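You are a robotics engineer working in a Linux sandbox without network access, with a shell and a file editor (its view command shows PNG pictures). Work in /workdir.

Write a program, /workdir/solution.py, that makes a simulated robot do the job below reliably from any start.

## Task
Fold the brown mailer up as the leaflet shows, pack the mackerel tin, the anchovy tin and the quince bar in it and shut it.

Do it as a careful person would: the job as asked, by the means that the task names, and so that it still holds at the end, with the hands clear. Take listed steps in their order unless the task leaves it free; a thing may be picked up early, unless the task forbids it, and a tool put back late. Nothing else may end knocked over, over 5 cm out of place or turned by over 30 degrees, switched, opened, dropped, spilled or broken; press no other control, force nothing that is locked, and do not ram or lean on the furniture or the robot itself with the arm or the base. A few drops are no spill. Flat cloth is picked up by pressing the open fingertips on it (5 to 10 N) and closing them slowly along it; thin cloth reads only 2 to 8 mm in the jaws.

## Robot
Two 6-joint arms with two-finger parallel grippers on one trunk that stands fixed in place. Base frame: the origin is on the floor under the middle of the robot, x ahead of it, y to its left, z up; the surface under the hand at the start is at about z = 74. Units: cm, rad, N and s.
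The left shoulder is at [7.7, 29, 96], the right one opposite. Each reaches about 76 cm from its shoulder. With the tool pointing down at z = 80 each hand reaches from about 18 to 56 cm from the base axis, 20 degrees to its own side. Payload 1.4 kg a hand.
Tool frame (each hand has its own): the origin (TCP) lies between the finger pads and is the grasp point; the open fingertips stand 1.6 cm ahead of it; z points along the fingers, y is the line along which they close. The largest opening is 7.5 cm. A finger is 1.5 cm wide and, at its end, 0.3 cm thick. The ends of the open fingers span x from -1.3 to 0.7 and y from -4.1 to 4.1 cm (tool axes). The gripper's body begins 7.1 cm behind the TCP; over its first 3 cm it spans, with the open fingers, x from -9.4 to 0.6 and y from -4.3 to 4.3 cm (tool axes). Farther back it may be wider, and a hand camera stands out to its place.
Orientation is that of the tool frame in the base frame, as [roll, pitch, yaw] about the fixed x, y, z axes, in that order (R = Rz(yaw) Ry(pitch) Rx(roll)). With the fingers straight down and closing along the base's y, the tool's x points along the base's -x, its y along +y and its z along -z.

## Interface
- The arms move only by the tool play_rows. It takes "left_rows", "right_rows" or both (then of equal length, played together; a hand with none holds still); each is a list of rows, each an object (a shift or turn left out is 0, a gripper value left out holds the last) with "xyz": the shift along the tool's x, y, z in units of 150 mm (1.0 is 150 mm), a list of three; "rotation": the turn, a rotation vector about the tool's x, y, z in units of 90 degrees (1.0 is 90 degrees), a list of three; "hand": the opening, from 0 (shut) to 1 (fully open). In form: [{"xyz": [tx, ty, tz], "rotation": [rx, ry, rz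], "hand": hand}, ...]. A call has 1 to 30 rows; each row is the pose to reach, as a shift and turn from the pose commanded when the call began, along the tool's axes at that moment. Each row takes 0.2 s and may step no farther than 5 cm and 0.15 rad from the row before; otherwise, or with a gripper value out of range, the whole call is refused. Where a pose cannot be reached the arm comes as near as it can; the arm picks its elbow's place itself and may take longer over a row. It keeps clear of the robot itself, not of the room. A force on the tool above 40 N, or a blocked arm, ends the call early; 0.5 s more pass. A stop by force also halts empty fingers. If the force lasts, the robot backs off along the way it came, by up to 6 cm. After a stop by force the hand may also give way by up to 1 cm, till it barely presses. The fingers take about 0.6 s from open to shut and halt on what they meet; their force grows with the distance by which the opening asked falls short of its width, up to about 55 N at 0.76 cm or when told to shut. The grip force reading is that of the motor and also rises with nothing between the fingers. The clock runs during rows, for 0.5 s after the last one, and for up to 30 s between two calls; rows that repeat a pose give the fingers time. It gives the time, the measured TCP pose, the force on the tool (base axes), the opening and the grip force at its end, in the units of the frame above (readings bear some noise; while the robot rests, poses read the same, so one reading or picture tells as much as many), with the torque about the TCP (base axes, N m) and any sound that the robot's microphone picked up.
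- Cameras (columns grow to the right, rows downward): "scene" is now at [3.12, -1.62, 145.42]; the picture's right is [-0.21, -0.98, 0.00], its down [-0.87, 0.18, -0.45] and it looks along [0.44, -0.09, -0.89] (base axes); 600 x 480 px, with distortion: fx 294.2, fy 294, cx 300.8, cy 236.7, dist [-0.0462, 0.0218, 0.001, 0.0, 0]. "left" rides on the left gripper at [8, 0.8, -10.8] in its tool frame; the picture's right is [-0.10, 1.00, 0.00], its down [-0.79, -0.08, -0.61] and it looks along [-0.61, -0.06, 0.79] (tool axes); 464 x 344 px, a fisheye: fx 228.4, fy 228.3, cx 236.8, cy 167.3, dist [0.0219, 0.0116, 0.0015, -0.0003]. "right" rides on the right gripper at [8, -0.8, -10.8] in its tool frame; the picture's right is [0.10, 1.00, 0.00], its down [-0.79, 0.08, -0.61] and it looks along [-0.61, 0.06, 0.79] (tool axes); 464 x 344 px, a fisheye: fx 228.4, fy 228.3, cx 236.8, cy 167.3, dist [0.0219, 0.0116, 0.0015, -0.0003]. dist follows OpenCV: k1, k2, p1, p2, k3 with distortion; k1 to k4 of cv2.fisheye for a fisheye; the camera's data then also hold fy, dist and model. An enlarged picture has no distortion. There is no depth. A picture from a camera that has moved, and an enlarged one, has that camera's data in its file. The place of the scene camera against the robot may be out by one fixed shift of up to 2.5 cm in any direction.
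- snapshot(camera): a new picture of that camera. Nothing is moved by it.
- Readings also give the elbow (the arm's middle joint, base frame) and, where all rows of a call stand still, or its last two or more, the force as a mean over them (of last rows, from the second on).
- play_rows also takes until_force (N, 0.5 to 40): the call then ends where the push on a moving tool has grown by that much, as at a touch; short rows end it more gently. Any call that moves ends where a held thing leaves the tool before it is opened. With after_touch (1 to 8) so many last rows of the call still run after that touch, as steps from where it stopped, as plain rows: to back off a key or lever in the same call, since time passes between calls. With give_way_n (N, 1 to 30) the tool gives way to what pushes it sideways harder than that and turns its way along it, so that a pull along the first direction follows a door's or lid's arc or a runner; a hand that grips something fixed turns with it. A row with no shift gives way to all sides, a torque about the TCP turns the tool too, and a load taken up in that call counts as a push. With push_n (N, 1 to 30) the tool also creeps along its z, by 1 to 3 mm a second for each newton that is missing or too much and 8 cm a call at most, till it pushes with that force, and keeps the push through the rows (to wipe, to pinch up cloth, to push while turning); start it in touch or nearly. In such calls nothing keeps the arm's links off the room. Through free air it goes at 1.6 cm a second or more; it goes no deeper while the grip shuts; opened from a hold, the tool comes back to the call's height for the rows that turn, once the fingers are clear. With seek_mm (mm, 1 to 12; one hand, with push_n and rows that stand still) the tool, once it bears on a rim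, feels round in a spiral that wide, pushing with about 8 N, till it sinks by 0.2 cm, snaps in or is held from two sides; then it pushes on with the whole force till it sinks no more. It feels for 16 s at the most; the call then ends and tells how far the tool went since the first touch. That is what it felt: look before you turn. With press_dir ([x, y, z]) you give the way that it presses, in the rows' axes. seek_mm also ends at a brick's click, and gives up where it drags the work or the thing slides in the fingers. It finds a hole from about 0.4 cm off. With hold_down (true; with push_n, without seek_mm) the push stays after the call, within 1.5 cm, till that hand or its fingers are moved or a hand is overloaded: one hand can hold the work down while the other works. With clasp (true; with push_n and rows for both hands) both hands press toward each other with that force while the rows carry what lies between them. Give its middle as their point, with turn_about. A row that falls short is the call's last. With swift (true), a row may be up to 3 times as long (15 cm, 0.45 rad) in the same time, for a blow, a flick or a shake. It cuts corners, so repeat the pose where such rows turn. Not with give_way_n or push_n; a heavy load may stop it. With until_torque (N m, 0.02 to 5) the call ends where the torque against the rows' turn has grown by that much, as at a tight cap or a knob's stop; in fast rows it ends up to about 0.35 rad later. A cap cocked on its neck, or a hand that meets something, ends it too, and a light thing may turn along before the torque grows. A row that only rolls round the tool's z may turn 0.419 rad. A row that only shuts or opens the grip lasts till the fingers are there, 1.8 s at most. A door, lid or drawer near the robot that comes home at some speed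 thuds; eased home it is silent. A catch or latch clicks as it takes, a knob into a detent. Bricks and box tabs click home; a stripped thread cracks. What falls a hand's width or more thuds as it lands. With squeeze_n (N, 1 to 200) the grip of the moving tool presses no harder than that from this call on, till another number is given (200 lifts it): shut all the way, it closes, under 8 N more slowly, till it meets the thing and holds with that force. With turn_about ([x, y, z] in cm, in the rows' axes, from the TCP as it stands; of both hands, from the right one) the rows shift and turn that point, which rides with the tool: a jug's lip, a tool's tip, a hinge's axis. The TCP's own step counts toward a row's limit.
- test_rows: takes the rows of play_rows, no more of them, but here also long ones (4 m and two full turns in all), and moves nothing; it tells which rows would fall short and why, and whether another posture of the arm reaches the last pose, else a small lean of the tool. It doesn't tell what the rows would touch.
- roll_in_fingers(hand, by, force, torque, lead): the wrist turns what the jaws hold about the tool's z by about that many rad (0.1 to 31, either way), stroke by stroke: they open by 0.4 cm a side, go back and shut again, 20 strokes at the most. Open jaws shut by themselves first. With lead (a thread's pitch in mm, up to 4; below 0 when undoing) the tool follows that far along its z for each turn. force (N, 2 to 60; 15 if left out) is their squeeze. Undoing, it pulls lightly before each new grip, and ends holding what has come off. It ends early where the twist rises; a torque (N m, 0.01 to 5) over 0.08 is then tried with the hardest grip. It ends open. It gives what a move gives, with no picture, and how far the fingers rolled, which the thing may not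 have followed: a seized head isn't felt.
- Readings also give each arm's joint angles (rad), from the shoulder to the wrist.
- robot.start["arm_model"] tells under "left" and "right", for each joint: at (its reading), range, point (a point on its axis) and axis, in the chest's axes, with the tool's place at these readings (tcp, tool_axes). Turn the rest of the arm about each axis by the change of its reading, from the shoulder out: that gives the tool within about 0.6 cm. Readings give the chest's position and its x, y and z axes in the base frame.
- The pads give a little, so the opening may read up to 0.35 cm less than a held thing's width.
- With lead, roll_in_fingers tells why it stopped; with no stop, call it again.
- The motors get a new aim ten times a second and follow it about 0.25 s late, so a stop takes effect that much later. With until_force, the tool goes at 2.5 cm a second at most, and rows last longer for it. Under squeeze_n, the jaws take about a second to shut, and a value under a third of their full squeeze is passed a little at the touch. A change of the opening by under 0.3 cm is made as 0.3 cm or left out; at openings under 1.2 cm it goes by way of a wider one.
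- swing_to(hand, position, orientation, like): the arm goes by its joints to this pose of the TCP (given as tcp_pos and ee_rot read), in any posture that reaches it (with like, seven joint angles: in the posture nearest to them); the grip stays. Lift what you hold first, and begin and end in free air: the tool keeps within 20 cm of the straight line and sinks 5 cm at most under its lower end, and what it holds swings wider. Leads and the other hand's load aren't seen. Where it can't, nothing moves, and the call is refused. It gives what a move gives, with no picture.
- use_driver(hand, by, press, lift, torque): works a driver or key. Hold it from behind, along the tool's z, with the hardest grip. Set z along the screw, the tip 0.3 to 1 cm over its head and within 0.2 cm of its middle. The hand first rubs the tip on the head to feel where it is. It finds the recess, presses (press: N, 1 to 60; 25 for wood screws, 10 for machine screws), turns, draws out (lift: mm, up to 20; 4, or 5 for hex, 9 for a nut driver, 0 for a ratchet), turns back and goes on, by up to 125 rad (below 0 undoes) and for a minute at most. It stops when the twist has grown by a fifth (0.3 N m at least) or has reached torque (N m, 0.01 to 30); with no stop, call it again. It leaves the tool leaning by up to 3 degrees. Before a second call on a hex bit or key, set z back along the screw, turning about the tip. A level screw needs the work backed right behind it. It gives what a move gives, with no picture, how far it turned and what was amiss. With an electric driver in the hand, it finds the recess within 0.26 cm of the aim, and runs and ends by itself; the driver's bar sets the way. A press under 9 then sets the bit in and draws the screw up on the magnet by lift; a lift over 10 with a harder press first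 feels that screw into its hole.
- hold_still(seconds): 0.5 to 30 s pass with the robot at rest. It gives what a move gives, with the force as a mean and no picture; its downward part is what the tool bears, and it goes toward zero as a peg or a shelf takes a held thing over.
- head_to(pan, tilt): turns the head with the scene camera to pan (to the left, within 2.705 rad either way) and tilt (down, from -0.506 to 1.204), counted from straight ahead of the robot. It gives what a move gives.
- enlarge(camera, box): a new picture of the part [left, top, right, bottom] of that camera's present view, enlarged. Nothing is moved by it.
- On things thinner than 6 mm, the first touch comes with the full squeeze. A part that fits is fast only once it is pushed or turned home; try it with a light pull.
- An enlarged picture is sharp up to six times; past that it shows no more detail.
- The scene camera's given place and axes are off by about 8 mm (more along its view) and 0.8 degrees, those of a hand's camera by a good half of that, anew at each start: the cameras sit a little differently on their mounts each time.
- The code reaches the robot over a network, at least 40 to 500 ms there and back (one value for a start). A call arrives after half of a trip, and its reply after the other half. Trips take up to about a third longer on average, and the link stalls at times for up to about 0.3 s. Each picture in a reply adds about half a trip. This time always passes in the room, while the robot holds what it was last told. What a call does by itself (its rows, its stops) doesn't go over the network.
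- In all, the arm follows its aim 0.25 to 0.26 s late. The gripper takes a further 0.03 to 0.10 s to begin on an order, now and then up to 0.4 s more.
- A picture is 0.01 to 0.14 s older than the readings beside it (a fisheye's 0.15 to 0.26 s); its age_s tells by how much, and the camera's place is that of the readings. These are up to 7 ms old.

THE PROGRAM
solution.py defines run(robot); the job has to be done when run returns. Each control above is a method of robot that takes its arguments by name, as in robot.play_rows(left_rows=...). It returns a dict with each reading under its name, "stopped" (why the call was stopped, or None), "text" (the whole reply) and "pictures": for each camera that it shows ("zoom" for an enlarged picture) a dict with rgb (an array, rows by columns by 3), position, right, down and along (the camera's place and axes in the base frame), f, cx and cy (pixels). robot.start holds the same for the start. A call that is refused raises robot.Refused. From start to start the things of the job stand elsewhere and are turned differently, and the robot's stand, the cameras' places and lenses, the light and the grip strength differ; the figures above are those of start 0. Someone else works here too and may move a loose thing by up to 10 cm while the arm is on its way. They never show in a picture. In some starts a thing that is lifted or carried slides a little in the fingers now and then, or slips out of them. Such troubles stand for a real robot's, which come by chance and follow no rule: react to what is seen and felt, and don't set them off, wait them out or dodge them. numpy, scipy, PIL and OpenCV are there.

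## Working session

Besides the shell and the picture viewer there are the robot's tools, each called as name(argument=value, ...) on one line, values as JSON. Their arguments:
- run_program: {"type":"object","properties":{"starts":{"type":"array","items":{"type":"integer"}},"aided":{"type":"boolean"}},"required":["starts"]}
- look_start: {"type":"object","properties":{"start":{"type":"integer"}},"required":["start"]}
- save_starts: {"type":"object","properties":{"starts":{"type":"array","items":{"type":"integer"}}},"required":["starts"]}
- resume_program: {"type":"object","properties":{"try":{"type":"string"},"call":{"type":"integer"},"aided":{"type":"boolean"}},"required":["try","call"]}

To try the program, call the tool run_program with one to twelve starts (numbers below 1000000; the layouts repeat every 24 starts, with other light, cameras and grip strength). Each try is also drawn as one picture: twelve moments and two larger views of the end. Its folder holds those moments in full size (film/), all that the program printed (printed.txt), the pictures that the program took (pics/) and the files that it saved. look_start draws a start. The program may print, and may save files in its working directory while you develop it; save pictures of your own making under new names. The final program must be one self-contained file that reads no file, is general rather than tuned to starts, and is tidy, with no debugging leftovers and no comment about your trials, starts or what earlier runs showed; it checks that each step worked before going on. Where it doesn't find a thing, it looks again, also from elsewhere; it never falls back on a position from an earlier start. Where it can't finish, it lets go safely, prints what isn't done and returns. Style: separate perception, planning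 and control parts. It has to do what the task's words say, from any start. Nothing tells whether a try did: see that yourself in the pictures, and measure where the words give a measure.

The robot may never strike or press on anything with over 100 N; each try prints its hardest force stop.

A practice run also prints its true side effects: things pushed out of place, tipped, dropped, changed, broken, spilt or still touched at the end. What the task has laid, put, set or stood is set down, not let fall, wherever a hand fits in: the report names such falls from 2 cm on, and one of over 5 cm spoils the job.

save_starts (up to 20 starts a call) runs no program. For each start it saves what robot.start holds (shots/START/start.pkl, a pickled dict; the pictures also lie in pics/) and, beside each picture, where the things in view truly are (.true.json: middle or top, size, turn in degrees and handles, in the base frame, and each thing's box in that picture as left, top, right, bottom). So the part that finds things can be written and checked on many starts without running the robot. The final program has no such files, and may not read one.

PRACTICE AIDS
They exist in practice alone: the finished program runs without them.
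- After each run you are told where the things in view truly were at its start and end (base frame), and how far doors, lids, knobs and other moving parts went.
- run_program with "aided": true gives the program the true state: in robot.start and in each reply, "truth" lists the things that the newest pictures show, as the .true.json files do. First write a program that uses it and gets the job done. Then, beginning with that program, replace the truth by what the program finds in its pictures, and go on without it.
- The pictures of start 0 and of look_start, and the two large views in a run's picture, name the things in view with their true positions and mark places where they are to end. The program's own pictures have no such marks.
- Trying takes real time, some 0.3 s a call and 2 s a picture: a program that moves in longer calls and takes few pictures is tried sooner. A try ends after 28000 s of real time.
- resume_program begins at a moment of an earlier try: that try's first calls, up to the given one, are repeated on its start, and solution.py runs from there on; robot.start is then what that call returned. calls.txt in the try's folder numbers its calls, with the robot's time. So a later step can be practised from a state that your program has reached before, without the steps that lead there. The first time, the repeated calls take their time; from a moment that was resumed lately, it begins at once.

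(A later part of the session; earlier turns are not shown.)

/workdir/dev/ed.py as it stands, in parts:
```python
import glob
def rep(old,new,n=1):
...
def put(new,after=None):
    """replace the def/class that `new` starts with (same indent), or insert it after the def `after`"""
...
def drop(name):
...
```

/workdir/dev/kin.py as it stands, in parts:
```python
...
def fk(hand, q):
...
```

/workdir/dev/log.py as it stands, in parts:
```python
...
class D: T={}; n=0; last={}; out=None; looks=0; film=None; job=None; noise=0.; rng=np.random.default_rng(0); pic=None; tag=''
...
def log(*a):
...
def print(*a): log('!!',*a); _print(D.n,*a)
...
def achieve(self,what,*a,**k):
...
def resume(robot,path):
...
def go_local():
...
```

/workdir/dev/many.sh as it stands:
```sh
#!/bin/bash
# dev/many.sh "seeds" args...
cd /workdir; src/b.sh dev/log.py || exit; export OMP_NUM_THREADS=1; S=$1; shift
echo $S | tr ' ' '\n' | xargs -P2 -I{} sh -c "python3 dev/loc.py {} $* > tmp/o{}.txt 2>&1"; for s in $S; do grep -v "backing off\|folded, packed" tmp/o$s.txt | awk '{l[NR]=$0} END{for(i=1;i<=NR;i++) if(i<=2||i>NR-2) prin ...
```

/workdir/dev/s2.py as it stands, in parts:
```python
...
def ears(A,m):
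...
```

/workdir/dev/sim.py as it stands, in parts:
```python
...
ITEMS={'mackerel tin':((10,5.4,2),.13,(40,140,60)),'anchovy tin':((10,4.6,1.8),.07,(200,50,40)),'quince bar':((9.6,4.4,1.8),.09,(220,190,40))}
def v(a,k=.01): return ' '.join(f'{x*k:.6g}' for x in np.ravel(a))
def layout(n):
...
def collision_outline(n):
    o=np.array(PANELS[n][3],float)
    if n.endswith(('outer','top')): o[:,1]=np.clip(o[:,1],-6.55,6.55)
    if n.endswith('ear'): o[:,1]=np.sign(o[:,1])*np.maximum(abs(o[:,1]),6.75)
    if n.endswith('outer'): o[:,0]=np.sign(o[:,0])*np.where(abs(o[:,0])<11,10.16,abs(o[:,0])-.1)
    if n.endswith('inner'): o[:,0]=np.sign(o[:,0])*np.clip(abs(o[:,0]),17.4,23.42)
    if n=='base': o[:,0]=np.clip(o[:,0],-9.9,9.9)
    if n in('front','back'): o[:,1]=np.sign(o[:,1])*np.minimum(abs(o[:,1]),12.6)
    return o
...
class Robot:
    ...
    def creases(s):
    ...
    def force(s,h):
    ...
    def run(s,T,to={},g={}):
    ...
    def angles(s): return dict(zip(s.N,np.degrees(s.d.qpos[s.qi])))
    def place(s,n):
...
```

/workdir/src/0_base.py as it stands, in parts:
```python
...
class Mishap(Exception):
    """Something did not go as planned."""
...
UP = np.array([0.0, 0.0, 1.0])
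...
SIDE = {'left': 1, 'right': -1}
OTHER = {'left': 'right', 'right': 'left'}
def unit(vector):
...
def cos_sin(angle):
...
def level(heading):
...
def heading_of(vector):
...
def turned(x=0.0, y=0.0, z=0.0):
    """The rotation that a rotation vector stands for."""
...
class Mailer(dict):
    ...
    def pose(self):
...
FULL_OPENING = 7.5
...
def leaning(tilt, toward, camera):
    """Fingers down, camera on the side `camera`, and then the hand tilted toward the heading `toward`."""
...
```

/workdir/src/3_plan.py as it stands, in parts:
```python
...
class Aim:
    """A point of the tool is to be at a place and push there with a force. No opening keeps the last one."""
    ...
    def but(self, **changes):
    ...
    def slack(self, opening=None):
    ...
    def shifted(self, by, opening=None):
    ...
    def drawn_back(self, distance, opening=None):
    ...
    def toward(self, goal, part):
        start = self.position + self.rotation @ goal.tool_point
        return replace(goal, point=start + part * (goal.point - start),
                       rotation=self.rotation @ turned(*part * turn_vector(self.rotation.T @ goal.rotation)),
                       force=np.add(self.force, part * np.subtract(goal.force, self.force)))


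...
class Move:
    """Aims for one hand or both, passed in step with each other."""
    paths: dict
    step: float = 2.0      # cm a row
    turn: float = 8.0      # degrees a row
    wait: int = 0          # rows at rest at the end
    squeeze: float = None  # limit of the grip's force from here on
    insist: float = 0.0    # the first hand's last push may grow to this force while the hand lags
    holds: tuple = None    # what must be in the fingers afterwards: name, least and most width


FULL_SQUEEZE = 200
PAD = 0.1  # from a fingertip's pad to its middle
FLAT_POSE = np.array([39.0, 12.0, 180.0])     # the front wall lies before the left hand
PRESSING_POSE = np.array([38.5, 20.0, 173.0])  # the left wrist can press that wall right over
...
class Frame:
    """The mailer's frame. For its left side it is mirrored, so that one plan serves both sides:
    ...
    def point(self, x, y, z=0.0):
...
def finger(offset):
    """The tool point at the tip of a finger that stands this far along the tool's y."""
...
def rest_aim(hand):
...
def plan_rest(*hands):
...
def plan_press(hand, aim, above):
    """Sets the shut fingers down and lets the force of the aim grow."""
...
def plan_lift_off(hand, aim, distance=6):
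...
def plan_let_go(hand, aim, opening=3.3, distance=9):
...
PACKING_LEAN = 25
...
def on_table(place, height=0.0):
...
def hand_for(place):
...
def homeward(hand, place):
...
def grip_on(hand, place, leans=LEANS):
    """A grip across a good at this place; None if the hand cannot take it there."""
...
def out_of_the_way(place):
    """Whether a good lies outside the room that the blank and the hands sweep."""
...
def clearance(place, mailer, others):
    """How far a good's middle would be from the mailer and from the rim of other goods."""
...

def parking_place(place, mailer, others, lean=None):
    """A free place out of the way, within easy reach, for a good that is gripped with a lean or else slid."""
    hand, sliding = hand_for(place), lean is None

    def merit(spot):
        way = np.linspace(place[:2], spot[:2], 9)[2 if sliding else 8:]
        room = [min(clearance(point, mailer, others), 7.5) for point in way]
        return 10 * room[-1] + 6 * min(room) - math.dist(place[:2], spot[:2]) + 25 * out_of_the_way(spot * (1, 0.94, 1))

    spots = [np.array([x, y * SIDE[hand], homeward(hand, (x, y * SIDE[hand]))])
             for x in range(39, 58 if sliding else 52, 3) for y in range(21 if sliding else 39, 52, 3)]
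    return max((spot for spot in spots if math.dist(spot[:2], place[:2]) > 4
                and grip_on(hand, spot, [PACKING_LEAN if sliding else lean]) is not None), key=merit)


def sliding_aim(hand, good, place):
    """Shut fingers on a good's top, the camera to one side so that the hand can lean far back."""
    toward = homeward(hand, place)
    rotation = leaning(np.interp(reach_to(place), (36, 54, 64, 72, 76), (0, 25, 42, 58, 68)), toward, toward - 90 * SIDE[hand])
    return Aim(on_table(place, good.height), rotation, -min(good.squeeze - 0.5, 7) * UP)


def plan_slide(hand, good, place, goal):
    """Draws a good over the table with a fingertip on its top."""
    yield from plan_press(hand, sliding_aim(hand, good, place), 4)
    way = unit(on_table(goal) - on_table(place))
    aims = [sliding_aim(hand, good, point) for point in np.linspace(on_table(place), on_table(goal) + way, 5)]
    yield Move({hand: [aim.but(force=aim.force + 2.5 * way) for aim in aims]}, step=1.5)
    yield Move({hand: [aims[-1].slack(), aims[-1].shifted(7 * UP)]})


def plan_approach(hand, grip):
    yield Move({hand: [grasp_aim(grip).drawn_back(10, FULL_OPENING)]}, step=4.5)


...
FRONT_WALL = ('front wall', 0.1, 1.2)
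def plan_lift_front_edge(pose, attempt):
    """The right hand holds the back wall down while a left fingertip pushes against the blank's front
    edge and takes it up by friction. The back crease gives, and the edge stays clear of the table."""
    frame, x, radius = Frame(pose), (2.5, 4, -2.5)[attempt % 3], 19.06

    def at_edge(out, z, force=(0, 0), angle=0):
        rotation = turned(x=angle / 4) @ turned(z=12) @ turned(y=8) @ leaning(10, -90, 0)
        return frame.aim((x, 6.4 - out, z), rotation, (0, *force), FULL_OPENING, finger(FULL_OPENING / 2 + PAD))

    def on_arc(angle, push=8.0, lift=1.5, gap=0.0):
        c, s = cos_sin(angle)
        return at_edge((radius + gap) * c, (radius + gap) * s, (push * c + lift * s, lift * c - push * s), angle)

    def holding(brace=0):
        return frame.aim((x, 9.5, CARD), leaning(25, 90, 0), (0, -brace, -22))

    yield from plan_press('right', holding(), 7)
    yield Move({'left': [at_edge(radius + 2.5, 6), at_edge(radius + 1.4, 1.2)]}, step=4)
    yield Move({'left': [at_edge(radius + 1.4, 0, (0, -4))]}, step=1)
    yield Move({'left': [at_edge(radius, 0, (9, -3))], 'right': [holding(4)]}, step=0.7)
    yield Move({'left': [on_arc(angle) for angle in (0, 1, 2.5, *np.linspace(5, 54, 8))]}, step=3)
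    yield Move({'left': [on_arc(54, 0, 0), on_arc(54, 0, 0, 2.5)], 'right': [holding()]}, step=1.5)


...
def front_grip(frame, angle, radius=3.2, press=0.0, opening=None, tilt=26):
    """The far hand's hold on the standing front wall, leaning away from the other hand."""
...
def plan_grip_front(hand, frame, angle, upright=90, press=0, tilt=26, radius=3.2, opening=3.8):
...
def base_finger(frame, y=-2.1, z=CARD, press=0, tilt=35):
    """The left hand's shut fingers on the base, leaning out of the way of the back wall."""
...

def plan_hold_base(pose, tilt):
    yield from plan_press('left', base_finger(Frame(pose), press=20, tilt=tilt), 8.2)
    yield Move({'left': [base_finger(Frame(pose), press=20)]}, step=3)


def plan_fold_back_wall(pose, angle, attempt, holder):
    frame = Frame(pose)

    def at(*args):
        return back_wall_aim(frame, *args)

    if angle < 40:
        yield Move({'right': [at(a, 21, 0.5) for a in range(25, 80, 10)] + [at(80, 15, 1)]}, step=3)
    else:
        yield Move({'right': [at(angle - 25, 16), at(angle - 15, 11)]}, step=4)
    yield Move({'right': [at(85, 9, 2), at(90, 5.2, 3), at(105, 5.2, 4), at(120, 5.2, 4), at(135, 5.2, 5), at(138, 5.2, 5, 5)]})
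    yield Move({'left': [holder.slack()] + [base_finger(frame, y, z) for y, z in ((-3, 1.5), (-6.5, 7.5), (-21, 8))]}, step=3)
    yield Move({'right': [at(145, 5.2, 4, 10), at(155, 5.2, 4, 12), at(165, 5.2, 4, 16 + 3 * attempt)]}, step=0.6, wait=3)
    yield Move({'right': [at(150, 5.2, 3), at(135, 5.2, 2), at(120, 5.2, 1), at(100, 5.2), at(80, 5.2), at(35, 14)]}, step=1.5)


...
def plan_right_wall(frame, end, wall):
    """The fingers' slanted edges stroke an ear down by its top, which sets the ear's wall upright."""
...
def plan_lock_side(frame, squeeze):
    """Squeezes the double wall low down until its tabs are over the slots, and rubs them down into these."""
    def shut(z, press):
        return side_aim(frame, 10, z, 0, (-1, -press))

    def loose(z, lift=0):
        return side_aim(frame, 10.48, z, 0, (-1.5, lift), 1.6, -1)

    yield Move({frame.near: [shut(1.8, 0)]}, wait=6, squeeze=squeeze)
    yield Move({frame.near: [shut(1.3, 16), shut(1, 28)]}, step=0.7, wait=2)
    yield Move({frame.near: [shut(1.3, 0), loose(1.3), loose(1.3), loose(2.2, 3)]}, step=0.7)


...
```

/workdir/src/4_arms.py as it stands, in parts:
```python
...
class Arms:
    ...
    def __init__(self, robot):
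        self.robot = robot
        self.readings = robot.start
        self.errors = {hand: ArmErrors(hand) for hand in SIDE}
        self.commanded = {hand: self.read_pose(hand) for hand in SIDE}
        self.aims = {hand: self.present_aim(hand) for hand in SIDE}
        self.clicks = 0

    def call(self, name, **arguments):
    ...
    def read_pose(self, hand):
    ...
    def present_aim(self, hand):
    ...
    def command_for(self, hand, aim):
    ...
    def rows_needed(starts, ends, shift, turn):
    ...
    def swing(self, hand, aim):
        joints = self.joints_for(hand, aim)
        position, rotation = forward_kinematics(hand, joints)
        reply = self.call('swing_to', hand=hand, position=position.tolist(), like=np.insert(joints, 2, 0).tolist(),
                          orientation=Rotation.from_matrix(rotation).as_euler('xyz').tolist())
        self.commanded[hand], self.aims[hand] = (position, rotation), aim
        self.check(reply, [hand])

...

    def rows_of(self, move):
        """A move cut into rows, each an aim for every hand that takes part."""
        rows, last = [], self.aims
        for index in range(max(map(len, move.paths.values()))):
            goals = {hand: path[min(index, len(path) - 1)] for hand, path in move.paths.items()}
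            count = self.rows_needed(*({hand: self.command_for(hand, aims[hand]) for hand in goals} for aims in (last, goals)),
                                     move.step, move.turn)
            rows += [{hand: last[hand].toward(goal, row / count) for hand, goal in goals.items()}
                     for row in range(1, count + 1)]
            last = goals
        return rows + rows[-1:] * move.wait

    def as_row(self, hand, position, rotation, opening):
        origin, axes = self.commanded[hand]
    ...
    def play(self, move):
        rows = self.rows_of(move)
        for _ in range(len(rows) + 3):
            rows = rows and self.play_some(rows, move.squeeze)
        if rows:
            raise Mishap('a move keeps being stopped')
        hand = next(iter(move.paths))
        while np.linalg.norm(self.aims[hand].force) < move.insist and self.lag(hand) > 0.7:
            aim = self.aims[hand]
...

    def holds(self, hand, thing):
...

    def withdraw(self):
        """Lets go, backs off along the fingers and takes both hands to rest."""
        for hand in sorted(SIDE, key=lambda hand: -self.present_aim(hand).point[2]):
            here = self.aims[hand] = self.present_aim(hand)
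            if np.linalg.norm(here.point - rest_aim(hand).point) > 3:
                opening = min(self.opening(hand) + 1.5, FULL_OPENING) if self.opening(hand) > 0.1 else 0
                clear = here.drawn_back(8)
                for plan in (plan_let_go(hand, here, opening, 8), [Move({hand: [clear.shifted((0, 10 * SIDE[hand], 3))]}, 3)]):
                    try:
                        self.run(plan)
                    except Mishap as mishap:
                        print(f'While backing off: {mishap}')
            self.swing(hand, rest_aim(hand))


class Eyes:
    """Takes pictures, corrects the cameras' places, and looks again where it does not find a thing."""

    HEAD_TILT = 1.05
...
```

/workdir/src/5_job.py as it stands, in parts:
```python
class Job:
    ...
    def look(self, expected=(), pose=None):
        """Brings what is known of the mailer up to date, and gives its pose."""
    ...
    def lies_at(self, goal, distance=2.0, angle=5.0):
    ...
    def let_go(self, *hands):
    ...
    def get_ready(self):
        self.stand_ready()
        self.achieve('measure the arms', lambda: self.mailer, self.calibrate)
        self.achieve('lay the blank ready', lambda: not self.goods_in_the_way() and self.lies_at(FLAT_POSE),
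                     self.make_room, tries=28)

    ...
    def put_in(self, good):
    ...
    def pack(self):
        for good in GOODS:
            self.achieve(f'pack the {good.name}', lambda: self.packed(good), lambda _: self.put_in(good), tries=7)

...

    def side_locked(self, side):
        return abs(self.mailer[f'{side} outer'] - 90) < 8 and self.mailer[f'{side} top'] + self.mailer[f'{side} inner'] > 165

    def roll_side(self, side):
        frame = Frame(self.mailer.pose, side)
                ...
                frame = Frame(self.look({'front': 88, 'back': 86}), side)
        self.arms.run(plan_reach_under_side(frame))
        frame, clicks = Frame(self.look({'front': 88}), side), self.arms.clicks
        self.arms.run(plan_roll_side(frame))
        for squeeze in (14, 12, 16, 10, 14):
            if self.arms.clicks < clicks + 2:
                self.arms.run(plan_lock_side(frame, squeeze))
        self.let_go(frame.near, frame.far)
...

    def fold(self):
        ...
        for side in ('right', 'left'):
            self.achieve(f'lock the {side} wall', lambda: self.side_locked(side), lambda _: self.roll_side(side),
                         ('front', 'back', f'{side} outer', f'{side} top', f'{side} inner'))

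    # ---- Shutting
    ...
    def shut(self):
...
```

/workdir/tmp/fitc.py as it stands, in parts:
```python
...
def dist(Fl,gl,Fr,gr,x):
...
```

```bash
cd /workdir
./py - <<'E'
from ed import *
# ---- control layer
rep("""    holds: tuple = None    # what must""","""    firm: bool = False     # a stop by force only ends the move
    holds: tuple = None    # what must""")
rep("""        self.clicks = 0
""","""        self.relaxed = set()
        self.clicks = 0
""")
put('''
    def check(self, reply):
        if reply['stopped'] or 'out of reach' in reply['text']:
            self.note_stop()
            raise Mishap(reply['stopped'] or 'a hand fell short of its aim')
''')
put('''
    def note_stop(self):
        """After a stop, both hands are commanded to where they are, so that they press no more."""
        self.commanded = {hand: self.read_pose(hand) for hand in SIDE}
        self.relaxed = {hand for hand in SIDE if np.any(self.aims[hand].force)}
''',after='swing')
rep("self.check(reply, [hand])","self.check(reply)")
put('''
    def rows_of(self, move):
        """A move cut into rows, each an aim for every hand that takes part."""
        rows, last = [], {hand: self.aims[hand].but() for hand in move.paths}
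        for index in range(max(map(len, move.paths.values()))):
            goals = {hand: path[min(index, len(path) - 1)] for hand, path in move.paths.items()}
            count = self.rows_needed(*({hand: self.command_for(hand, aims[hand]) for hand in goals} for aims in (last, goals)),
                                     move.step, move.turn)
            rows += [{hand: last[hand].toward(goal, row / count) for hand, goal in goals.items()}
                     for row in range(1, count + 1)]
            last = rows[-1]
        return rows + rows[-1:] * move.wait
''')
rep("""                       force=np.add(self.force, part * np.subtract(goal.force, self.force)))""",
"""                       force=np.add(np.multiply(1 - part, self.force), np.multiply(part, goal.force)),
                       opening=self.opening if goal.opening is None else goal.opening)""")
put('''
    def play_some(self, rows, move):
        """Plays as many of a move's rows as one call takes, and gives the rest."""
        rows = [{**{hand: self.aims[hand].but() for hand in self.relaxed}, **row} for row in rows]
        hands, poses, used = list(rows[0]), [self.commanded], [0]
        while used[-1] < len(rows) and len(poses) <= self.ROWS_A_CALL:
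            goals = {hand: self.command_for(hand, aim) for hand, aim in rows[used[-1]].items()}
            count = self.rows_needed(poses[-1], goals, self.ROW_SHIFT, self.ROW_TURN)
            steps = {hand: Aim(*poses[-1][hand][:2]).toward(Aim(*goal), 1 / count) for hand, goal in goals.items()}
            poses.append({hand: (step.point, step.rotation, rows[used[-1]][hand].opening) for hand, step in steps.items()})
            used.append(used[-1] + (count == 1))
        arguments = {f'{hand}_rows': [self.as_row(hand, *pose[hand]) for pose in poses[1:]] for hand in hands}
        if move.squeeze:
            arguments['squeeze_n'] = move.squeeze
        reply = self.call('play_rows', **arguments)
        stop, self.relaxed = reply['stopped'] or '', set()
        if 'left the tool' in stop:
            # Card that gives way at the fingers stops a call, too. What has to be held is checked afterwards.
            self.note_stop()
            stopped_in = next((int(word) for word in stop.split() if word.isdigit()), 1)
            return rows[used[min(stopped_in, len(used) - 1) - 1]:]
        for hand in hands:
            self.commanded[hand], self.aims[hand] = poses[-1][hand][:2], rows[max(used[-1] - 1, 0)][hand]
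        if stop and move.firm:
            self.aims.update({hand: self.aims[hand].slack() for hand in move.paths})
            self.note_stop()
            return []
        self.check(reply)
        return rows[used[-1]:]
''')
rep("""        rows = self.rows_of(move)
        for _ in range(len(rows) + 3):
            rows = rows and self.play_some(rows, move.squeeze)
""","""        if self.relaxed - set(move.paths) and move.squeeze:
            self.play(Move({hand: [self.aims[hand].but()] for hand in self.relaxed}))
        rows = self.play_some(self.rows_of(move), move)
        for _ in range(len(rows) + 5):
            rows = rows and self.play_some(rows, replace(move, squeeze=None))
""")
put('''
    def withdraw(self):
        """Lets go, backs off along the fingers and takes both hands to rest."""
        self.aims, self.relaxed = {hand: self.present_aim(hand) for hand in SIDE}, set()
        busy = {hand: aim for hand, aim in self.aims.items() if math.dist(aim.point, rest_aim(hand).point) > 3}
        openings = {hand: min(self.opening(hand) + 2, FULL_OPENING) * (self.opening(hand) > 0.08) for hand in busy}
        moves = [Move({hand: [aim.but(opening=openings[hand])] for hand, aim in busy.items()}, wait=4, squeeze=FULL_SQUEEZE)]
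        for hand, aim in sorted(busy.items(), key=lambda item: -item[1].point[2]):
            clear = aim.shifted(0.5 * UP).drawn_back(10)
            moves += [Move({hand: [clear]}), Move({hand: [clear.shifted((2, 10 * SIDE[hand], 4))]}, step=3)]
        for move in moves if busy else ():
            try:
                self.play(move)
            except Mishap as mishap:
                print(f'While backing off: {mishap}')
        for hand in SIDE:
            self.swing(hand, rest_aim(hand))
''')
# ---- front and back wall
rep("FLAT_POSE = np.array([39.0, 12.0, 180.0]) ","FLAT_POSE = np.array([41.0, 12.0, 180.0]) ")
rep("self.lies_at(FLAT_POSE),","self.lies_at(FLAT_POSE, 1.6),")
rep("(2.5, 4, -2.5)[attempt % 3]","(4, 5, -2.5)[attempt % 3]")
put('''
def plan_hold_base(pose, tilt):
    yield from plan_press('left', base_finger(Frame(pose), press=9, tilt=tilt), 8.6)
    yield Move({'left': [base_finger(Frame(pose), press=press) for press in (9, 18)]}, step=3)
''')
rep("""at(165, 5.2, 4, 16 + 3 * attempt)]}, step=0.6, wait=3)""","""at(165, 5.2, 4, 19 + 3 * attempt)]},
               step=0.6, wait=3, firm=True)""")
# ---- sides
put('''
def side_aim(frame, x, z, tilt, force=(0, 0), opening=0.0, pad=0.0, back=22.0, y=-1.0):
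    """At a side wall, leaning outward by `tilt` and away from the lid by `back`. The place is that of
    the outer fingertip if `pad` is -1, of the inner one if it is 1."""
    return frame.aim((x, y, z), turned(y=tilt) @ leaning(back, -90, -90), (force[0], 0, force[1]), opening,
                     finger(pad * opening / 2))


def raising_aim(frame, angle):
    """Under the unbent side. At first its edge rests on the fingers' flank; later their tip bears on it."""
    (c, s), (flank_c, flank_s) = cos_sin(angle), cos_sin(max(angle, 44))
    depth, tilt, back = (np.interp(angle, (45, 80), ends) for ends in ((2.7, 3.3), (58, 45), (5, 22)))
    return side_aim(frame, 10.33 + 13.2 * c - depth * flank_c + 0.35 * flank_s,
                    0.15 + 13.2 * s - depth * flank_s - 0.35 * flank_c, tilt, (-1.5 * s, 1.5 * c), back=back)
''')
drop('plan_reach_under_side'); drop('plan_roll_side')
put('''
def plan_lift_side(frame):
    """The far hand tilts the box by its front wall; the near one slips under the flat side and bends it
    up so far that its edge stays clear of the table."""
    grip, corner = front_grip(frame, 88), frame.point(-23, 6.4)
    tilt = frame.axes @ turned(x=-7) @ turned(y=-7) @ frame.axes.T
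    tilted = grip.but(point=corner + tilt @ (grip.point - corner), rotation=tilt @ grip.rotation, force=2 * UP)
    yield Move({frame.near: [side_aim(frame, 28, 11, 40, back=5)]}, step=4)
    yield Move({frame.far: [grip, tilted]}, step=1, holds=FRONT_WALL)
    yield Move({frame.near: [side_aim(frame, x, 1.1, 58, back=5, y=-2.5) for x in (27, 20.3)]}, step=3)
    yield Move({frame.far: [grip, front_grip(frame, 90, press=12)]}, step=1, holds=FRONT_WALL)
    yield Move({frame.near: [raising_aim(frame, angle) for angle in (15, 28, 40, 18)]
                + [side_aim(frame, 27, 3, 55, back=5), side_aim(frame, 27, 12, 40, back=5)]})


def plan_turn_side_over(frame):
    """Raises the outer wall and bends the inner one over the ears."""
    def braced(force):
        return front_grip(frame, 90).but(force=frame.axes @ (force, 0, -15))

    def over(angle, push):
        c, s = cos_sin(angle)
        radius = np.interp(angle, (30, 90), (3.6, 5.4))
        return side_aim(frame, 10.33 - radius * s + 0.35 * c, 6.45 + radius * c + 0.2 * s, 45 - angle / 6,
                        (-push * c - s, -push * s), np.interp(angle, (20, 60, 90), (0, 6, 6.6)), 1)

    yield Move({frame.near: [side_aim(frame, x, z, tilt, back=5) for x, z, tilt in ((28, 11, 40), (27, 1, 58), (21, 1, 58))],
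                frame.far: [braced(0)]}, step=3)
    yield Move({frame.near: [raising_aim(frame, angle) for angle in range(15, 91, 15)]})
    yield Move({frame.near: [over(0, 4), over(15, 6), over(30, 5)], frame.far: [braced(5)]}, step=1)
    yield Move({frame.near: [over(angle, 4) for angle in (45, 60, 75, 90)], frame.far: [braced(0)]}, step=1)


def plan_regain_side(frame, outer):
    """For a side that has sprung back half rolled: the outer finger pushes the outer wall upright again."""
    def at(angle, push=0.0):
        c, s = cos_sin(angle)
        return side_aim(frame, 10.48 + 4.8 * c, max(4.8 * s, 0.5), np.interp(angle, (60, 90), (56, 42)),
                        (-push * s, push * c), FULL_OPENING, -1, np.interp(angle, (45, 80), (5, 22)))

    start = at(outer - 20)
    yield Move({frame.near: [start.drawn_back(9).shifted(5 * UP, FULL_OPENING), start.shifted(frame.axes @ (5, 0, 1)), start],
                frame.far: [front_grip(frame, 90, press=15)]}, step=3)
    yield Move({frame.near: [at(angle, 3.5) for angle in np.linspace(outer, 90, 5)]}, step=1, insist=7)


def plan_roll_side_down(frame):
    """Rolls the inner wall down between the two fingers."""
    def down(angle):
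        c, s = cos_sin(angle)
        tilt = np.interp(angle, (0, 70), (30, 0))
        opening = (4.9 * c + 0.85 + 0.1 * s) / cos_sin(tilt)[0]
        return side_aim(frame, 10.48, 6.4 - 4.9 * s - opening * cos_sin(tilt)[1], tilt,
                        (-2, -np.interp(angle, (0, 55, 75), (4, 2.5, 7))), opening, -1)

    yield Move({frame.near: [down(angle) for angle in (0, 15, 30, 42, 52, 60)]}, step=0.5, turn=3)
    yield Move({frame.near: [down(angle) for angle in (66, 70, 74, 78, 82, 86)]}, wait=1)
''',after='raising_aim')
rep("[shut(1.3, 16), shut(1, 28)]}, step=0.7, wait=2)","[shut(1.3, 16), shut(1, 26)]}, step=0.7, wait=2, firm=True)")
put('''
def plan_press_ridge(frame):
    """The fingers' slanted edges press a rolled side's top down."""
    aim = frame.aim((10, 0, 6.7), leaning(45, 0, 180), (0, 0, -25), 0, (-2.2, 0, -0.05))
    yield Move({frame.near: [aim.shifted(5 * UP, 0), aim.shifted(1.5 * UP)]}, step=4)
    yield Move({frame.near: [aim]}, step=0.7, wait=2, firm=True)
    yield from plan_lift_off(frame.near, aim)
''',after='plan_lock_side')
drop('roll_side')
put('''
    def side_bend(self, side):
        return sum(self.mailer[f'{side} {part}'] for part in ('outer', 'top', 'inner'))

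    def hold_front(self, side):
        """The far hand takes the front wall, unless it has it, and holds it upright. Gives the frame."""
        frame = Frame(self.mailer.pose, side)
        if not self.arms.holds(frame.far, FRONT_WALL):
            self.arms.run(plan_grip_front(frame.far, frame, self.mailer['front'], press=8))
            self.look({'front': 88})
        return Frame(self.mailer.pose, side)

    def lift_side(self, side):
        self.arms.run(plan_lift_side(self.hold_front(side)), plan_rest(side))
        self.look({f'{side} outer': 14})

    def roll_side(self, side):
        frame, clicks = self.hold_front(side), self.arms.clicks
        if self.side_bend(side) - self.mailer[f'{side} outer'] > 45:
            self.arms.run(plan_regain_side(frame, self.mailer[f'{side} outer']))
        else:
            if not self.side_locked(OTHER[side]) and self.side_bend(side) < 28:
                self.arms.run(plan_right_wall(frame, 'back', self.mailer['back']))
            self.arms.run(plan_turn_side_over(frame))
        self.arms.run(plan_roll_side_down(frame))
        for round_, squeeze in enumerate((14, 12, 16, 12, 16, 10, 14)):
            if self.arms.clicks >= clicks + 2:
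                break
            if round_ == 3:
                self.arms.run(plan_let_go(frame.far, self.arms.aims[frame.far]), plan_rest(frame.far),
                              plan_right_wall(Frame(self.mailer.pose, frame.far), 'back', 80), plan_rest(frame.far))
            self.arms.run(plan_lock_side(frame, squeeze))
        self.let_go(*(hand for hand in (frame.near, frame.far) if self.arms.opening(hand) < 2.5))
        self.look({'front': 90, 'back': 90, f'{side} outer': 90, f'{side} top': 80, f'{side} inner': 99})
        if self.side_locked(side) and self.arms.clicks < clicks + 2:
            self.arms.run(plan_press_ridge(Frame(self.mailer.pose, side)), plan_rest(side))
            self.look()
''',after='side_locked')
rep("""            self.achieve(f'lock the {side} wall', lambda: self.side_locked(side), lambda _: self.roll_side(side),
                         ('front', 'back', f'{side} outer', f'{side} top', f'{side} inner'))
""","""            creases = 'front', 'back', f'{side} outer', f'{side} top', f'{side} inner'
            self.achieve(f'lift the {side} wall', lambda: self.side_bend(side) > 6, lambda _: self.lift_side(side), creases[:3])
            self.achieve(f'lock the {side} wall', lambda: self.side_locked(side), lambda _: self.roll_side(side), creases, 4)
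""")
rep("""    yield Move({frame.near: [shut(1.8, 0)]}, wait=6, squeeze=squeeze)""","""    yield Move({frame.near: [shut(1.8, 0)]}, wait=6, squeeze=squeeze, holds=('double wall', 0.65, 2.5))""")
# ---- goods
put('''
def parking_place(place, mailer, others, lean=None):
    """A free place out of the way, within easy reach, for a good that is gripped with a lean or else slid."""
    hand, sliding = hand_for(place), lean is None

    def merit(spot):
        way = np.linspace(place[:2], spot[:2], 9)[2 if sliding else 8:]
        room = [min(clearance(point, mailer, others), 7.5) for point in way]
        aside = not sliding and out_of_the_way(spot * (1, 0.94, 1))
        return 10 * room[-1] + 6 * min(room) - math.dist(place[:2], spot[:2]) + 25 * aside

    def within_reach(spot):
        if sliding:
            short = spot[:2] - 2.5 * level(spot[2])[:2]
            return all(grip_on(hand, (*short, place[2] + turn)) is not None for turn in (-10, 10))
        return grip_on(hand, spot, [lean]) is not None and grip_on(hand, spot, [PACKING_LEAN]) is not None

    spots = [np.array([x, y * SIDE[hand], homeward(hand, (x, y * SIDE[hand]))])
             for x in range(39, 64 if sliding else 52, 3) for y in range(12 if sliding else 39, 52, 3)]
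    for spot in sorted(spots, key=merit, reverse=True):
        if math.dist(spot[:2], place[:2]) > 3 * sliding and within_reach(spot):
            return spot
    raise Mishap('there is no room to put a good aside')
''')
rep("-min(good.squeeze - 0.5, 7) * UP)","-min(good.squeeze - 0.5, 11) * UP)")
put('''
def plan_slide(hand, good, place, goal):
    """Draws a good toward a goal with a fingertip on its top. The fingertip creeps, and at the good's
    edge it would tip it over, so the stroke is short."""
    way = unit(on_table(goal) - on_table(place))
    to_edge = 1 / max(np.abs(cos_sin(heading_of(way) - place[2])) / (good.length / 2, good.width / 2))
    stroke = min(math.dist(place[:2], goal[:2]) + 1, 2.5 * (to_edge - 0.8))
    aims = [sliding_aim(hand, good, on_table(place) + part * stroke * way) for part in (0, 0.5, 1)]
    yield from plan_press(hand, aims[0], 4)
    yield Move({hand: [aim.but(force=aim.force - 0.4 * aim.force[2] * way) for aim in aims]}, step=1.2)
    yield Move({hand: [aims[-1].slack(), aims[-1].shifted(7 * UP)]})
''')
rep("lambda _: self.put_in(good), tries=7)","lambda _: self.put_in(good), tries=12)")
E
grep -n "stopped\|why" dev/sim.py | cut -c1-240
```

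```text
114:    def reply(s,text='',stopped=None):
115:        r={'text':text,'heard':s.sound,'stopped':stopped,'clock':s.d.time,'truth':[],'pictures':{'scene':dict(position=np.array([3,0,145.]),along=np.array([.44,0,-.89]),right=np.array([0,-1,0]),down=np.array([-.89,0,-.44]),f=294,cx=300,
126:            to={}; new=dict(cmd); why=''
132:                if to[h] is None or (to[h]<Q_LO-.01).any() or (to[h]>Q_HI+.01).any(): why=f'{h} hand out of reach row {i} {new[h][0].round(1)} {None if to[h] is None else to[h].round(2)}'
133:            if not why:
135:                if arm_gap(*sp)<s.gap: why=f'hand out of reach row {i}: would meet the other arm'
136:                if min(map(plate_gap,sp))<.5: why=f'hand out of reach row {i}: would meet the plate'
137:            if why: text=text or why; to={}
```

```bash
cd /workdir && sed -n '138,146p' dev/sim.py | cut -c1-250
```

```text
            else: cmd=new
            plan.append((to,dict(g),cmd))
        for h in rows:
            if squeeze_n: s.m.actuator(h+'g').forcerange[:]=(-2*min(55,squeeze_n),110)
        for to,g,cmd in plan:
            still=all(abs(q-s.q[h]).max()<1e-6 for h,q in to.items()); dg=max(abs(g[h]-s.g[h]) for h in SIDE)
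            s.run(max(.2,.6*dg+.1) if still else .2,to,g); s.cmd=cmd; f=max(np.linalg.norm(s.force(h)) for h in rows); s.worst=max(s.worst,f)
            if f>40: s.run(.5); return s.reply(text,f'force {f:.0f}')
        s.run(.3); return s.reply(text)
```

```bash
cd /workdir && ./py - <<'E'
s=open('dev/sim.py').read()
s=s.replace("        for to,g,cmd in plan:\n","        spur=s.rng.integers(len(plan)) if s.rng.random()<.04 else -1\n        for k,(to,g,cmd) in enumerate(plan):\n")
s=s.replace("            if f>40: s.run(.5); return s.reply(text,f'force {f:.0f}')","""            if f>40 or k==spur:
                s.q={h:s.d.qpos[s.qa[h]].copy() for h in SIDE}; s.cmd={h:fk(h,s.q[h]) for h in SIDE}
                s.run(.5); return s.reply(text,f'force {f:.0f}' if f>40 else f'stopped in row {k+1} (x): the held thing left the tool')""")
open('dev/sim.py','w').write(s)
E
time dev/many.sh "23 5 4 9 16 1"
```

```text
23 91 Trying to turn the box: the right fingers stand 0.09 cm apart, which does not fit the front wall.
23 524s worst 30 box 42.1,1.8,-86 F=85 lw=95 rw=98 
5 537s worst 29 box 42.5,2.0,-85 F=85 lw=95 rw=98 
4 274 Trying to fold the left wing: the left fingers stand 0 cm apart, which does not fit the lid with its wing.
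4 285 Trying to fold the left wing: the right fingers stand 0 cm apart, which does not fit the front wall.
4 610s worst 29 box 41.9,1.9,-84 F=85 rw=95 
9 218 Trying to lock the left wall: the right hand cannot reach [20.3 30.2 86.1].
9 221 Trying to lock the left wall: the right hand cannot reach [20.  30.3 86.1].
9 227 Stopped: could not lock the left wall. Not done: folding the mailer, packing the goods, shutting the lid.
9 489s worst 30 box 26.9,33.4,-93 z16.7 t-41 F=86 Ld=-2 Tk=-0 lw=-0 lt=49 li=107 rw=-0 
16 185 Trying to lock the right wall: the left hand cannot reach [ 20.8 -29.8  86.1].
16 188 Trying to lock the right wall: the left hand cannot reach [ 20.  -30.3  86.1].
16 194 Stopped: could not lock the right wall. Not done: folding the mailer, packing the goods, shutting the lid.
16 400s worst 29 box 26.4,-33.4,-86 z16.7 t-43 Ld=-2 Tk=-0 lw=-0 lo=0 lt=-0 li=-0 rw=-0 rt=50 ri=106 
1 527s worst 30 box 41.5,0.3,-81 F=85 rw=94 
real	2m57.506s
user	5m25.511s
sys	0m0.383s
```

```bash
cd /workdir && dev/lg 16 158 184 190 | grep -v "press\|grip_" | cut -c1-190 | sed -n '1,12p;20,40p' | head -24
```

```text
158 lock_side1 |r 10.1,-1.2,0.4 d-0.2,-0.7,-0.6 w0.88
159 lock_side2 rt=57 ri=115 |r 10.5,-0.9,1.6 d-0.2,-0.5,-0.6 w1.61
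160 lock_side0 rt=60 ri=120 |r 10.0,-0.9,1.6 w0.87
161 lock_side1 |r 10.1,-1.0,1.2 w0.87
162 lock_side2 rt=57 ri=115 |r 10.5,-0.8,1.7 d-0.2,-0.4,-0.5 w1.61
163 let_go0 box 39.6,0.6,-91 z0.5 t-4 |l -6.6,-6.6,11.0 w3.27
164 rest0 |l -41.1,-13.3,19.9 w3.27
165 right_wall0 |l -10.0,1.9,8.0 w4.44
166 right_wall1 |l -10.2,1.6,6.3 w4.44
167 right_wall2 box 39.5,0.5,-90 z0.3 t-2 lbe=98 |l -10.0,1.9,6.1 d-0.1,0.8,0.5 w2.88
168 right_wall3 lbe=92 |l -9.9,1.6,10.0 w4.44
169 rest0 |l -41.2,-12.7,20.1 w4.44
   stop stopped in row 14 (x): the held thing left the tool
178 lock_side1 box 39.1,0.2,-92 |r 10.1,-1.2,0.4 d-0.3,-0.8,-0.6 w0.88
179 lock_side2 box 40.2,0.8,-91 z1.6 t-14 rt=57 ri=116 |r 10.5,-1.0,2.5 d-0.9,0.6,0.3 w1.6
180 lock_side0 rt=60 ri=119 |r 10.1,-1.1,2.4 d-1.0,0.5,0.6 w0.87   r.root1>front:0
181 lock_side1 box 39.2,0.2,-92 |r 10.1,-1.2,0.4 d-0.3,-0.7,-0.6 w0.88
182 lock_side2 box 40.3,0.8,-91 z1.6 t-14 rt=57 ri=116 |r 10.5,-1.1,2.4 d-0.9,0.6,0.2 w1.6
183 let_go0 box 35.7,-1.4,-91 z7.9 t-20 rt=50 ri=105 |r 9.6,-0.9,10.0 d0.4,-0.3,-0.6 w3.31
184 rest0 box 27.1,-33.2,-89 z17.6 t-40 |r 8.8,-0.4,19.8 w3.31
```

```bash
cd /workdir && dev/lg 16 128 156 200 | grep  "right_wall[23]\|over\|down\|lift_side4"|head -8; dev/lg 9 178 200 200 | grep  "over\|down\|lift_side4"|head -7
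```

```text
139 lift_side4 rt=1 ri=1 |r 26.8,-1.7,11.9
144 right_wall2 |r 10.3,1.2,6.0 w2.87
145 right_wall3 |r 10.0,1.3,10.1 d-0.5,-0.8,-0.3 w4.44
146 turn_side_over0 ro=14 |r 20.6,-0.7,0.8 |l -3.1,-6.4,3.4 w0.26
147 turn_side_over1 ro=87 rt=6 ri=6 |r 10.4,-0.3,10.4
148 turn_side_over2 box 39.2,-0.1,-92 rt=19 ri=18 |r 8.8,-0.4,10.0 w1.45 |l -3.1,-6.4,3.3 w0.26
149 turn_side_over3 ri=85 |r 5.3,-1.2,6.4 d0.3,-0.6,-0.3 w6.57 |l -3.1,-6.4,3.3 w0.26
151 roll_side_down0 rfe=90 ri=128 |r 10.5,-1.2,2.4 d-0.1,-0.6,0.5 w3.58
179 lift_side4 B=88 lt=1 li=1 |l -27.1,-2.2,11.9
182 turn_side_over0 |l -21.0,-1.2,0.8 |r 3.3,-6.5,3.5 w0.26
183 turn_side_over1 lo=87 lt=6 li=6 |l -10.5,-0.8,10.6 d0.1,0.4,0.5
184 turn_side_over2 lt=19 li=15 |l -9.0,-0.9,10.2 d-0.3,0.3,0.5 w1.45 |r 3.3,-6.5,3.5 w0.26
185 turn_side_over3 li=86 |l -5.7,-1.2,6.6 d-0.8,-0.1,-0.1 w6.57 |r 3.3,-6.5,3.5 w0.26
186 roll_side_down0 Ld=-6 lfe=90 lw=3 li=128 |l -10.5,-1.2,2.9 d-0.0,-0.1,1.0 w3.45
187 roll_side_down1 Ld=-2 lw=-0 lo=90 lt=46 |l -10.4,-1.2,2.6 d0.1,-0.0,1.1 w1.37
```

```bash
cd /workdir && cat > tmp/d1.py <<'E'
import sys; sys.path[:0]=['/workdir']
import sim,solution as S
S.go_local(); S.D.out=open('/dev/null','w'); S.D.ckdir='/workdir/tmp/ckx'
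seed,side=sys.argv[1:3]
for dy in (0,.4,-.4):
  job=S.resume(None,f'/workdir/tmp/ck{seed}/cklock_the_{side}_wall.pkl'); r=job.arms.robot
  fr=S.Frame(job.mailer.pose+(0,dy,0),side); o=''
  for i,m in enumerate(S.plan_turn_side_over(fr)):
    r.hits={}; job.arms.play(m); a=r.angles()
    if i>1: o+=f" | F{a['front']:.0f} B{a['back']:.0f} t{a[side+' top']:.0f} i{a[side+' inner']:.0f} "+' '.join(f"{k[0].split()[-1]}>{k[1][-9:]}:{x:.0f}" for k,x in r.hits.items() if (side+' top' in k or side+' inner' in k))
  print(o)
E
./py tmp/d1.py 9 left; ./py tmp/d1.py 16 right
```

```text
 | F88 B88 t19 i15 wing>left top:14 tip-1>eft inner:5 | F88 B88 t18 i86 wing>left top:20 tip-1>eft inner:5
 | F89 B88 t19 i12 wing>left top:11 tip-1>eft inner:5 | F89 B88 t79 i14 wing>left top:11 tip-1>eft inner:5
 | F88 B88 t19 i19 wing>left top:16 tip-1>eft inner:5 | F88 B88 t18 i86 wing>left top:21 tip-1>eft inner:6
 | F90 B90 t19 i18 wing>right top:14 tip1>ght inner:5 | F90 B90 t18 i85 wing>right top:17 tip1>ght inner:4
 | F91 B90 t21 i22 wing>right top:16 tip1>ght inner:5 | F90 B90 t18 i84 wing>right top:19 tip1>ght inner:4
 | F90 B90 t19 i14 wing>right top:12 tip1>ght inner:5 | F90 B90 t18 i84 wing>right top:16 tip1>ght inner:4
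```

```bash
cd /workdir && sed -i "s/    if n.endswith('ear'): o\[:,1\]=np.sign/    if n.endswith('top') and not WIDE: o[:,1]=np.clip(o[:,1],-6.15,6.15)\n&/; s/^def v(a,k=.01)/import os; WIDE=os.environ.get('WIDE')\n&/" dev/sim.py && ./py - <<'E'
from ed import *
put('''
    def withdraw(self):
        """Lets go, backs off along the fingers and takes both hands to rest. A hold on the box is given up last."""
        self.aims, self.relaxed = {hand: self.present_aim(hand) for hand in SIDE}, set()
        for hand in sorted(SIDE, key=lambda hand: (0.1 < self.opening(hand) < 0.75, -self.aims[hand].point[2])):
            here = self.aims[hand]
            if math.dist(here.point, rest_aim(hand).point) > 3:
                opening = np.interp(self.opening(hand), (0.08, 0.1, 0.75, 0.8), (0, 2.2, 2.7, 6.8))
                clear = here.shifted(0.5 * UP).drawn_back(10)
                for move in (Move({hand: [here.but(opening=opening)]}, wait=4, squeeze=FULL_SQUEEZE), Move({hand: [clear]}),
                             Move({hand: [clear.shifted((2, 10 * SIDE[hand], 4))]}, step=3)):
                    try:
                        self.play(move)
                    except Mishap as mishap:
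                        print(f'While backing off: {mishap}')
            self.swing(hand, rest_aim(hand))
''')
put('''
    def roll_side(self, side):
        frame, clicks = self.hold_front(side), self.arms.clicks
        if self.side_bend(side) - self.mailer[f'{side} outer'] > 45:
            self.arms.run(plan_regain_side(frame, self.mailer[f'{side} outer']))
        else:
            if not self.side_locked(frame.far) and self.side_bend(side) < 28:
                self.arms.run(plan_right_wall(frame, 'back', self.mailer['back']))
            self.arms.run(plan_turn_side_over(frame))
        self.arms.run(plan_roll_side_down(frame))
        for count, squeeze in enumerate((14, 12, 16, 12, 16, 10)):
            if self.arms.clicks >= clicks + 2:
                break
            if count == 3 and not self.side_locked(frame.far):
                # A back wall that leans outward lifts its ear into the fold.
                self.let_go(frame.far)
                self.arms.run(plan_right_wall(Frame(self.mailer.pose, frame.far), 'back', 80), plan_rest(frame.far),
                              plan_grip_front(frame.far, frame, 87, press=15))
            self.arms.run(plan_lock_side(frame, squeeze))
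        self.arms.run(plan_leave_side(frame), plan_rest(side))
        self.look({'front': 90, 'back': 90, f'{side} outer': 90, f'{side} top': 80, f'{side} inner': 99})
        if self.side_locked(side):
            if self.arms.clicks < clicks + 2:
                self.arms.run(plan_press_ridge(Frame(self.mailer.pose, side)), plan_rest(side))
            self.let_go(frame.far)
            self.look()
''')
put('''
def plan_leave_side(frame):
    """Opens wide, for a side that has not locked springs out against the fingers."""
    aim = side_aim(frame, 10.5, 2.5, 0, opening=FULL_OPENING)
    yield Move({frame.near: [aim] * 4 + [aim.drawn_back(10)]}, squeeze=FULL_SQUEEZE)
''',after='plan_lock_side')
rep("radius = np.interp(angle, (30, 90), (3.6, 5.4))","radius = np.interp(angle, (45, 90), (3.1, 5.4))")
rep("[over(0, 4), over(15, 6), over(30, 5)]","[over(0, 4), over(15, 7), over(30, 6)]")
rep("[over(angle, 4) for angle in (45, 60, 75, 90)]","[over(angle, 7 - angle / 30) for angle in (45, 60, 75, 90)]")
E
time dev/many.sh "9 16 2 7 8 11"; grep -h "turn_side_over3\|roll_side_down0" tmp/L{9,16,2}.txt | cut -c1-50 | paste - -
```

```text
9 568s worst 30 box 41.4,0.6,-82 F=85 lw=96 rw=99 
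16 537s worst 28 box 42.5,-0.4,-82 F=85 lw=94 rw=97 
2 122 Trying to turn the box: the right fingers stand 0.07 cm apart, which does not fit the front wall.
2 314 Trying to shut the lid: the right fingers stand 0 cm apart, which does not fit the lid with its wing.
2 642s worst 28 box 42.3,1.4,-83 F=85 rw=94 
7 517s worst 30 box 41.2,2.6,-79 F=85 lw=94 rw=97 
8 553s worst 29 box 42.7,0.3,-80 F=85 lw=94 rw=97 
11 247 Trying to pack the anchovy tin: the left fingers stand 1.77 cm apart, which does not fit the anchovy tin.
11 259 Trying to pack the anchovy tin: the left fingers stand 1.77 cm apart, which does not fit the anchovy tin.
11 376 Trying to fold the left wing: the right fingers stand 0 cm apart, which does not fit the front wall.
11 757s worst 29 box 41.9,1.3,-85 F=85 lw=96 rw=98 
164 turn_side_over3 rt=84 |r 5.7,-0.7,6.7 d0.6,0.4	165 roll_side_down0 rfe=91 rt=98 ri=46 |r 10.4,-0.
187 turn_side_over3 lt=83 |l -5.6,-0.9,6.9 d-0.6,0	188 roll_side_down0 lfe=90 lt=99 li=45 |l -10.4,-0
149 turn_side_over3 rt=83 |r 5.0,-0.8,6.7 w6.57 |l	151 roll_side_down0 rfe=92 rt=98 ri=50 |r 10.5,-0.
174 turn_side_over3 lt=85 |l -5.4,-1.1,6.6 w6.58 |	175 roll_side_down0 lfe=90 lt=98 li=48 |l -10.5,-1
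179 turn_side_over3 box 39.6,-0.0,-92 rfe=91 rt=86	180 roll_side_down0 rt=98 ri=50 |r 10.5,-0.4,2.4 d
203 turn_side_over3 lt=84 |l -5.1,-1.2,6.6 w6.57 |	204 roll_side_down0 lt=95 li=50 |l -10.4,-1.1,2.8 
real	3m12.910s
user	5m56.260s
sys	0m0.372s
```

```bash
cd /workdir && grep "slide[12]" tmp/L11.txt | head -6 | cut -c1-130; cat > tmp/d2.py <<'E'
import sys; sys.path[:0]=['/workdir']
import sim,solution as S
S.go_local(); S.D.out=open('/workdir/tmp/Lx.txt','w'); S.D.ckdir='/workdir/tmp/ckx'
seed,side=sys.argv[1:3]
job=S.resume(None,f'/workdir/tmp/ck{seed}/cklock_the_{side}_wall.pkl'); r=job.arms.robot
fr=S.Frame(job.mailer.pose,side); job.arms.run(S.plan_turn_side_over(fr),S.plan_roll_side_down(fr),S.plan_leave_side(fr),S.plan_rest(side)); job.look(); S.log('---'); job.roll_side(side)
E
./py tmp/d2.py 2 right; dev/lg x 0 999 130 | grep -v "turn_side\|lock_side[02]" | head -18
```

```text
238 slide1 |l -33.7,24.8,1.9   
239 slide2 a:62.2,35.6,1.2,129 t7 |l -33.2,21.1,2.0 d0.9,1.2,0.2   
333 slide1 a:62.3,36.1,2.5,117 t63 |l -35.1,24.8,4.6 d-1.4,2.3,2.8   
335 slide2 a:59.2,33.8,0.9,120 t180 |l -29.3,16.5,0.3 d1.0,-3.3,-1.5   
box 39.8,-0.1,-92 F=89 B=86 lfe=87 lbe=86 rfe=93 rbe=87 ro=11
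176 roll_side_down0 rt=98 ri=51 |r 10.5,-0.5,2.4 w3.41
   heard heard: click, click
177 roll_side_down1 rfe=90 rt=80 ri=99 |r 10.5,-1.3,0.7 d-0.2,-0.6,-0.8 w1.27
178 leave_side0 |r 10.5,-4.6,11.1 d-0.1,-0.1,-0.7
179 rest0 |r 42.1,-10.8,19.6 d-0.4,0.1,-0.4
---
181 regain_side0 |r 11.5,-0.4,5.0 d-0.6,0.6,0.5 |l -3.2,-6.4,3.3 w0.26
182 regain_side1 |r 10.6,-0.8,4.6
183 roll_side_down0 |r 10.5,-1.8,1.3 d-0.2,-0.7,-0.6 w3.38
184 roll_side_down1 |r 10.5,-2.1,0.6 d-0.2,-1.1,-0.9 w1.27
   stop stopped in row 13 (x): the held thing left the tool
187 lock_side1 box 39.6,0.2,-92 |r 10.0,-2.1,0.5 d-0.2,-1.2,-0.5 w0.91
190 lock_side1 |r 10.0,-1.4,0.5 d-0.2,-0.5,-0.5 w0.91
193 lock_side1 |r 10.0,-1.1,0.7 w0.91
195 let_go0 |l -6.9,-6.4,10.9 w3.27
196 rest0 F=87 |l -40.9,-14.0,20.0 w3.27
197 right_wall0 |l -10.2,2.1,8.1 w4.44
```

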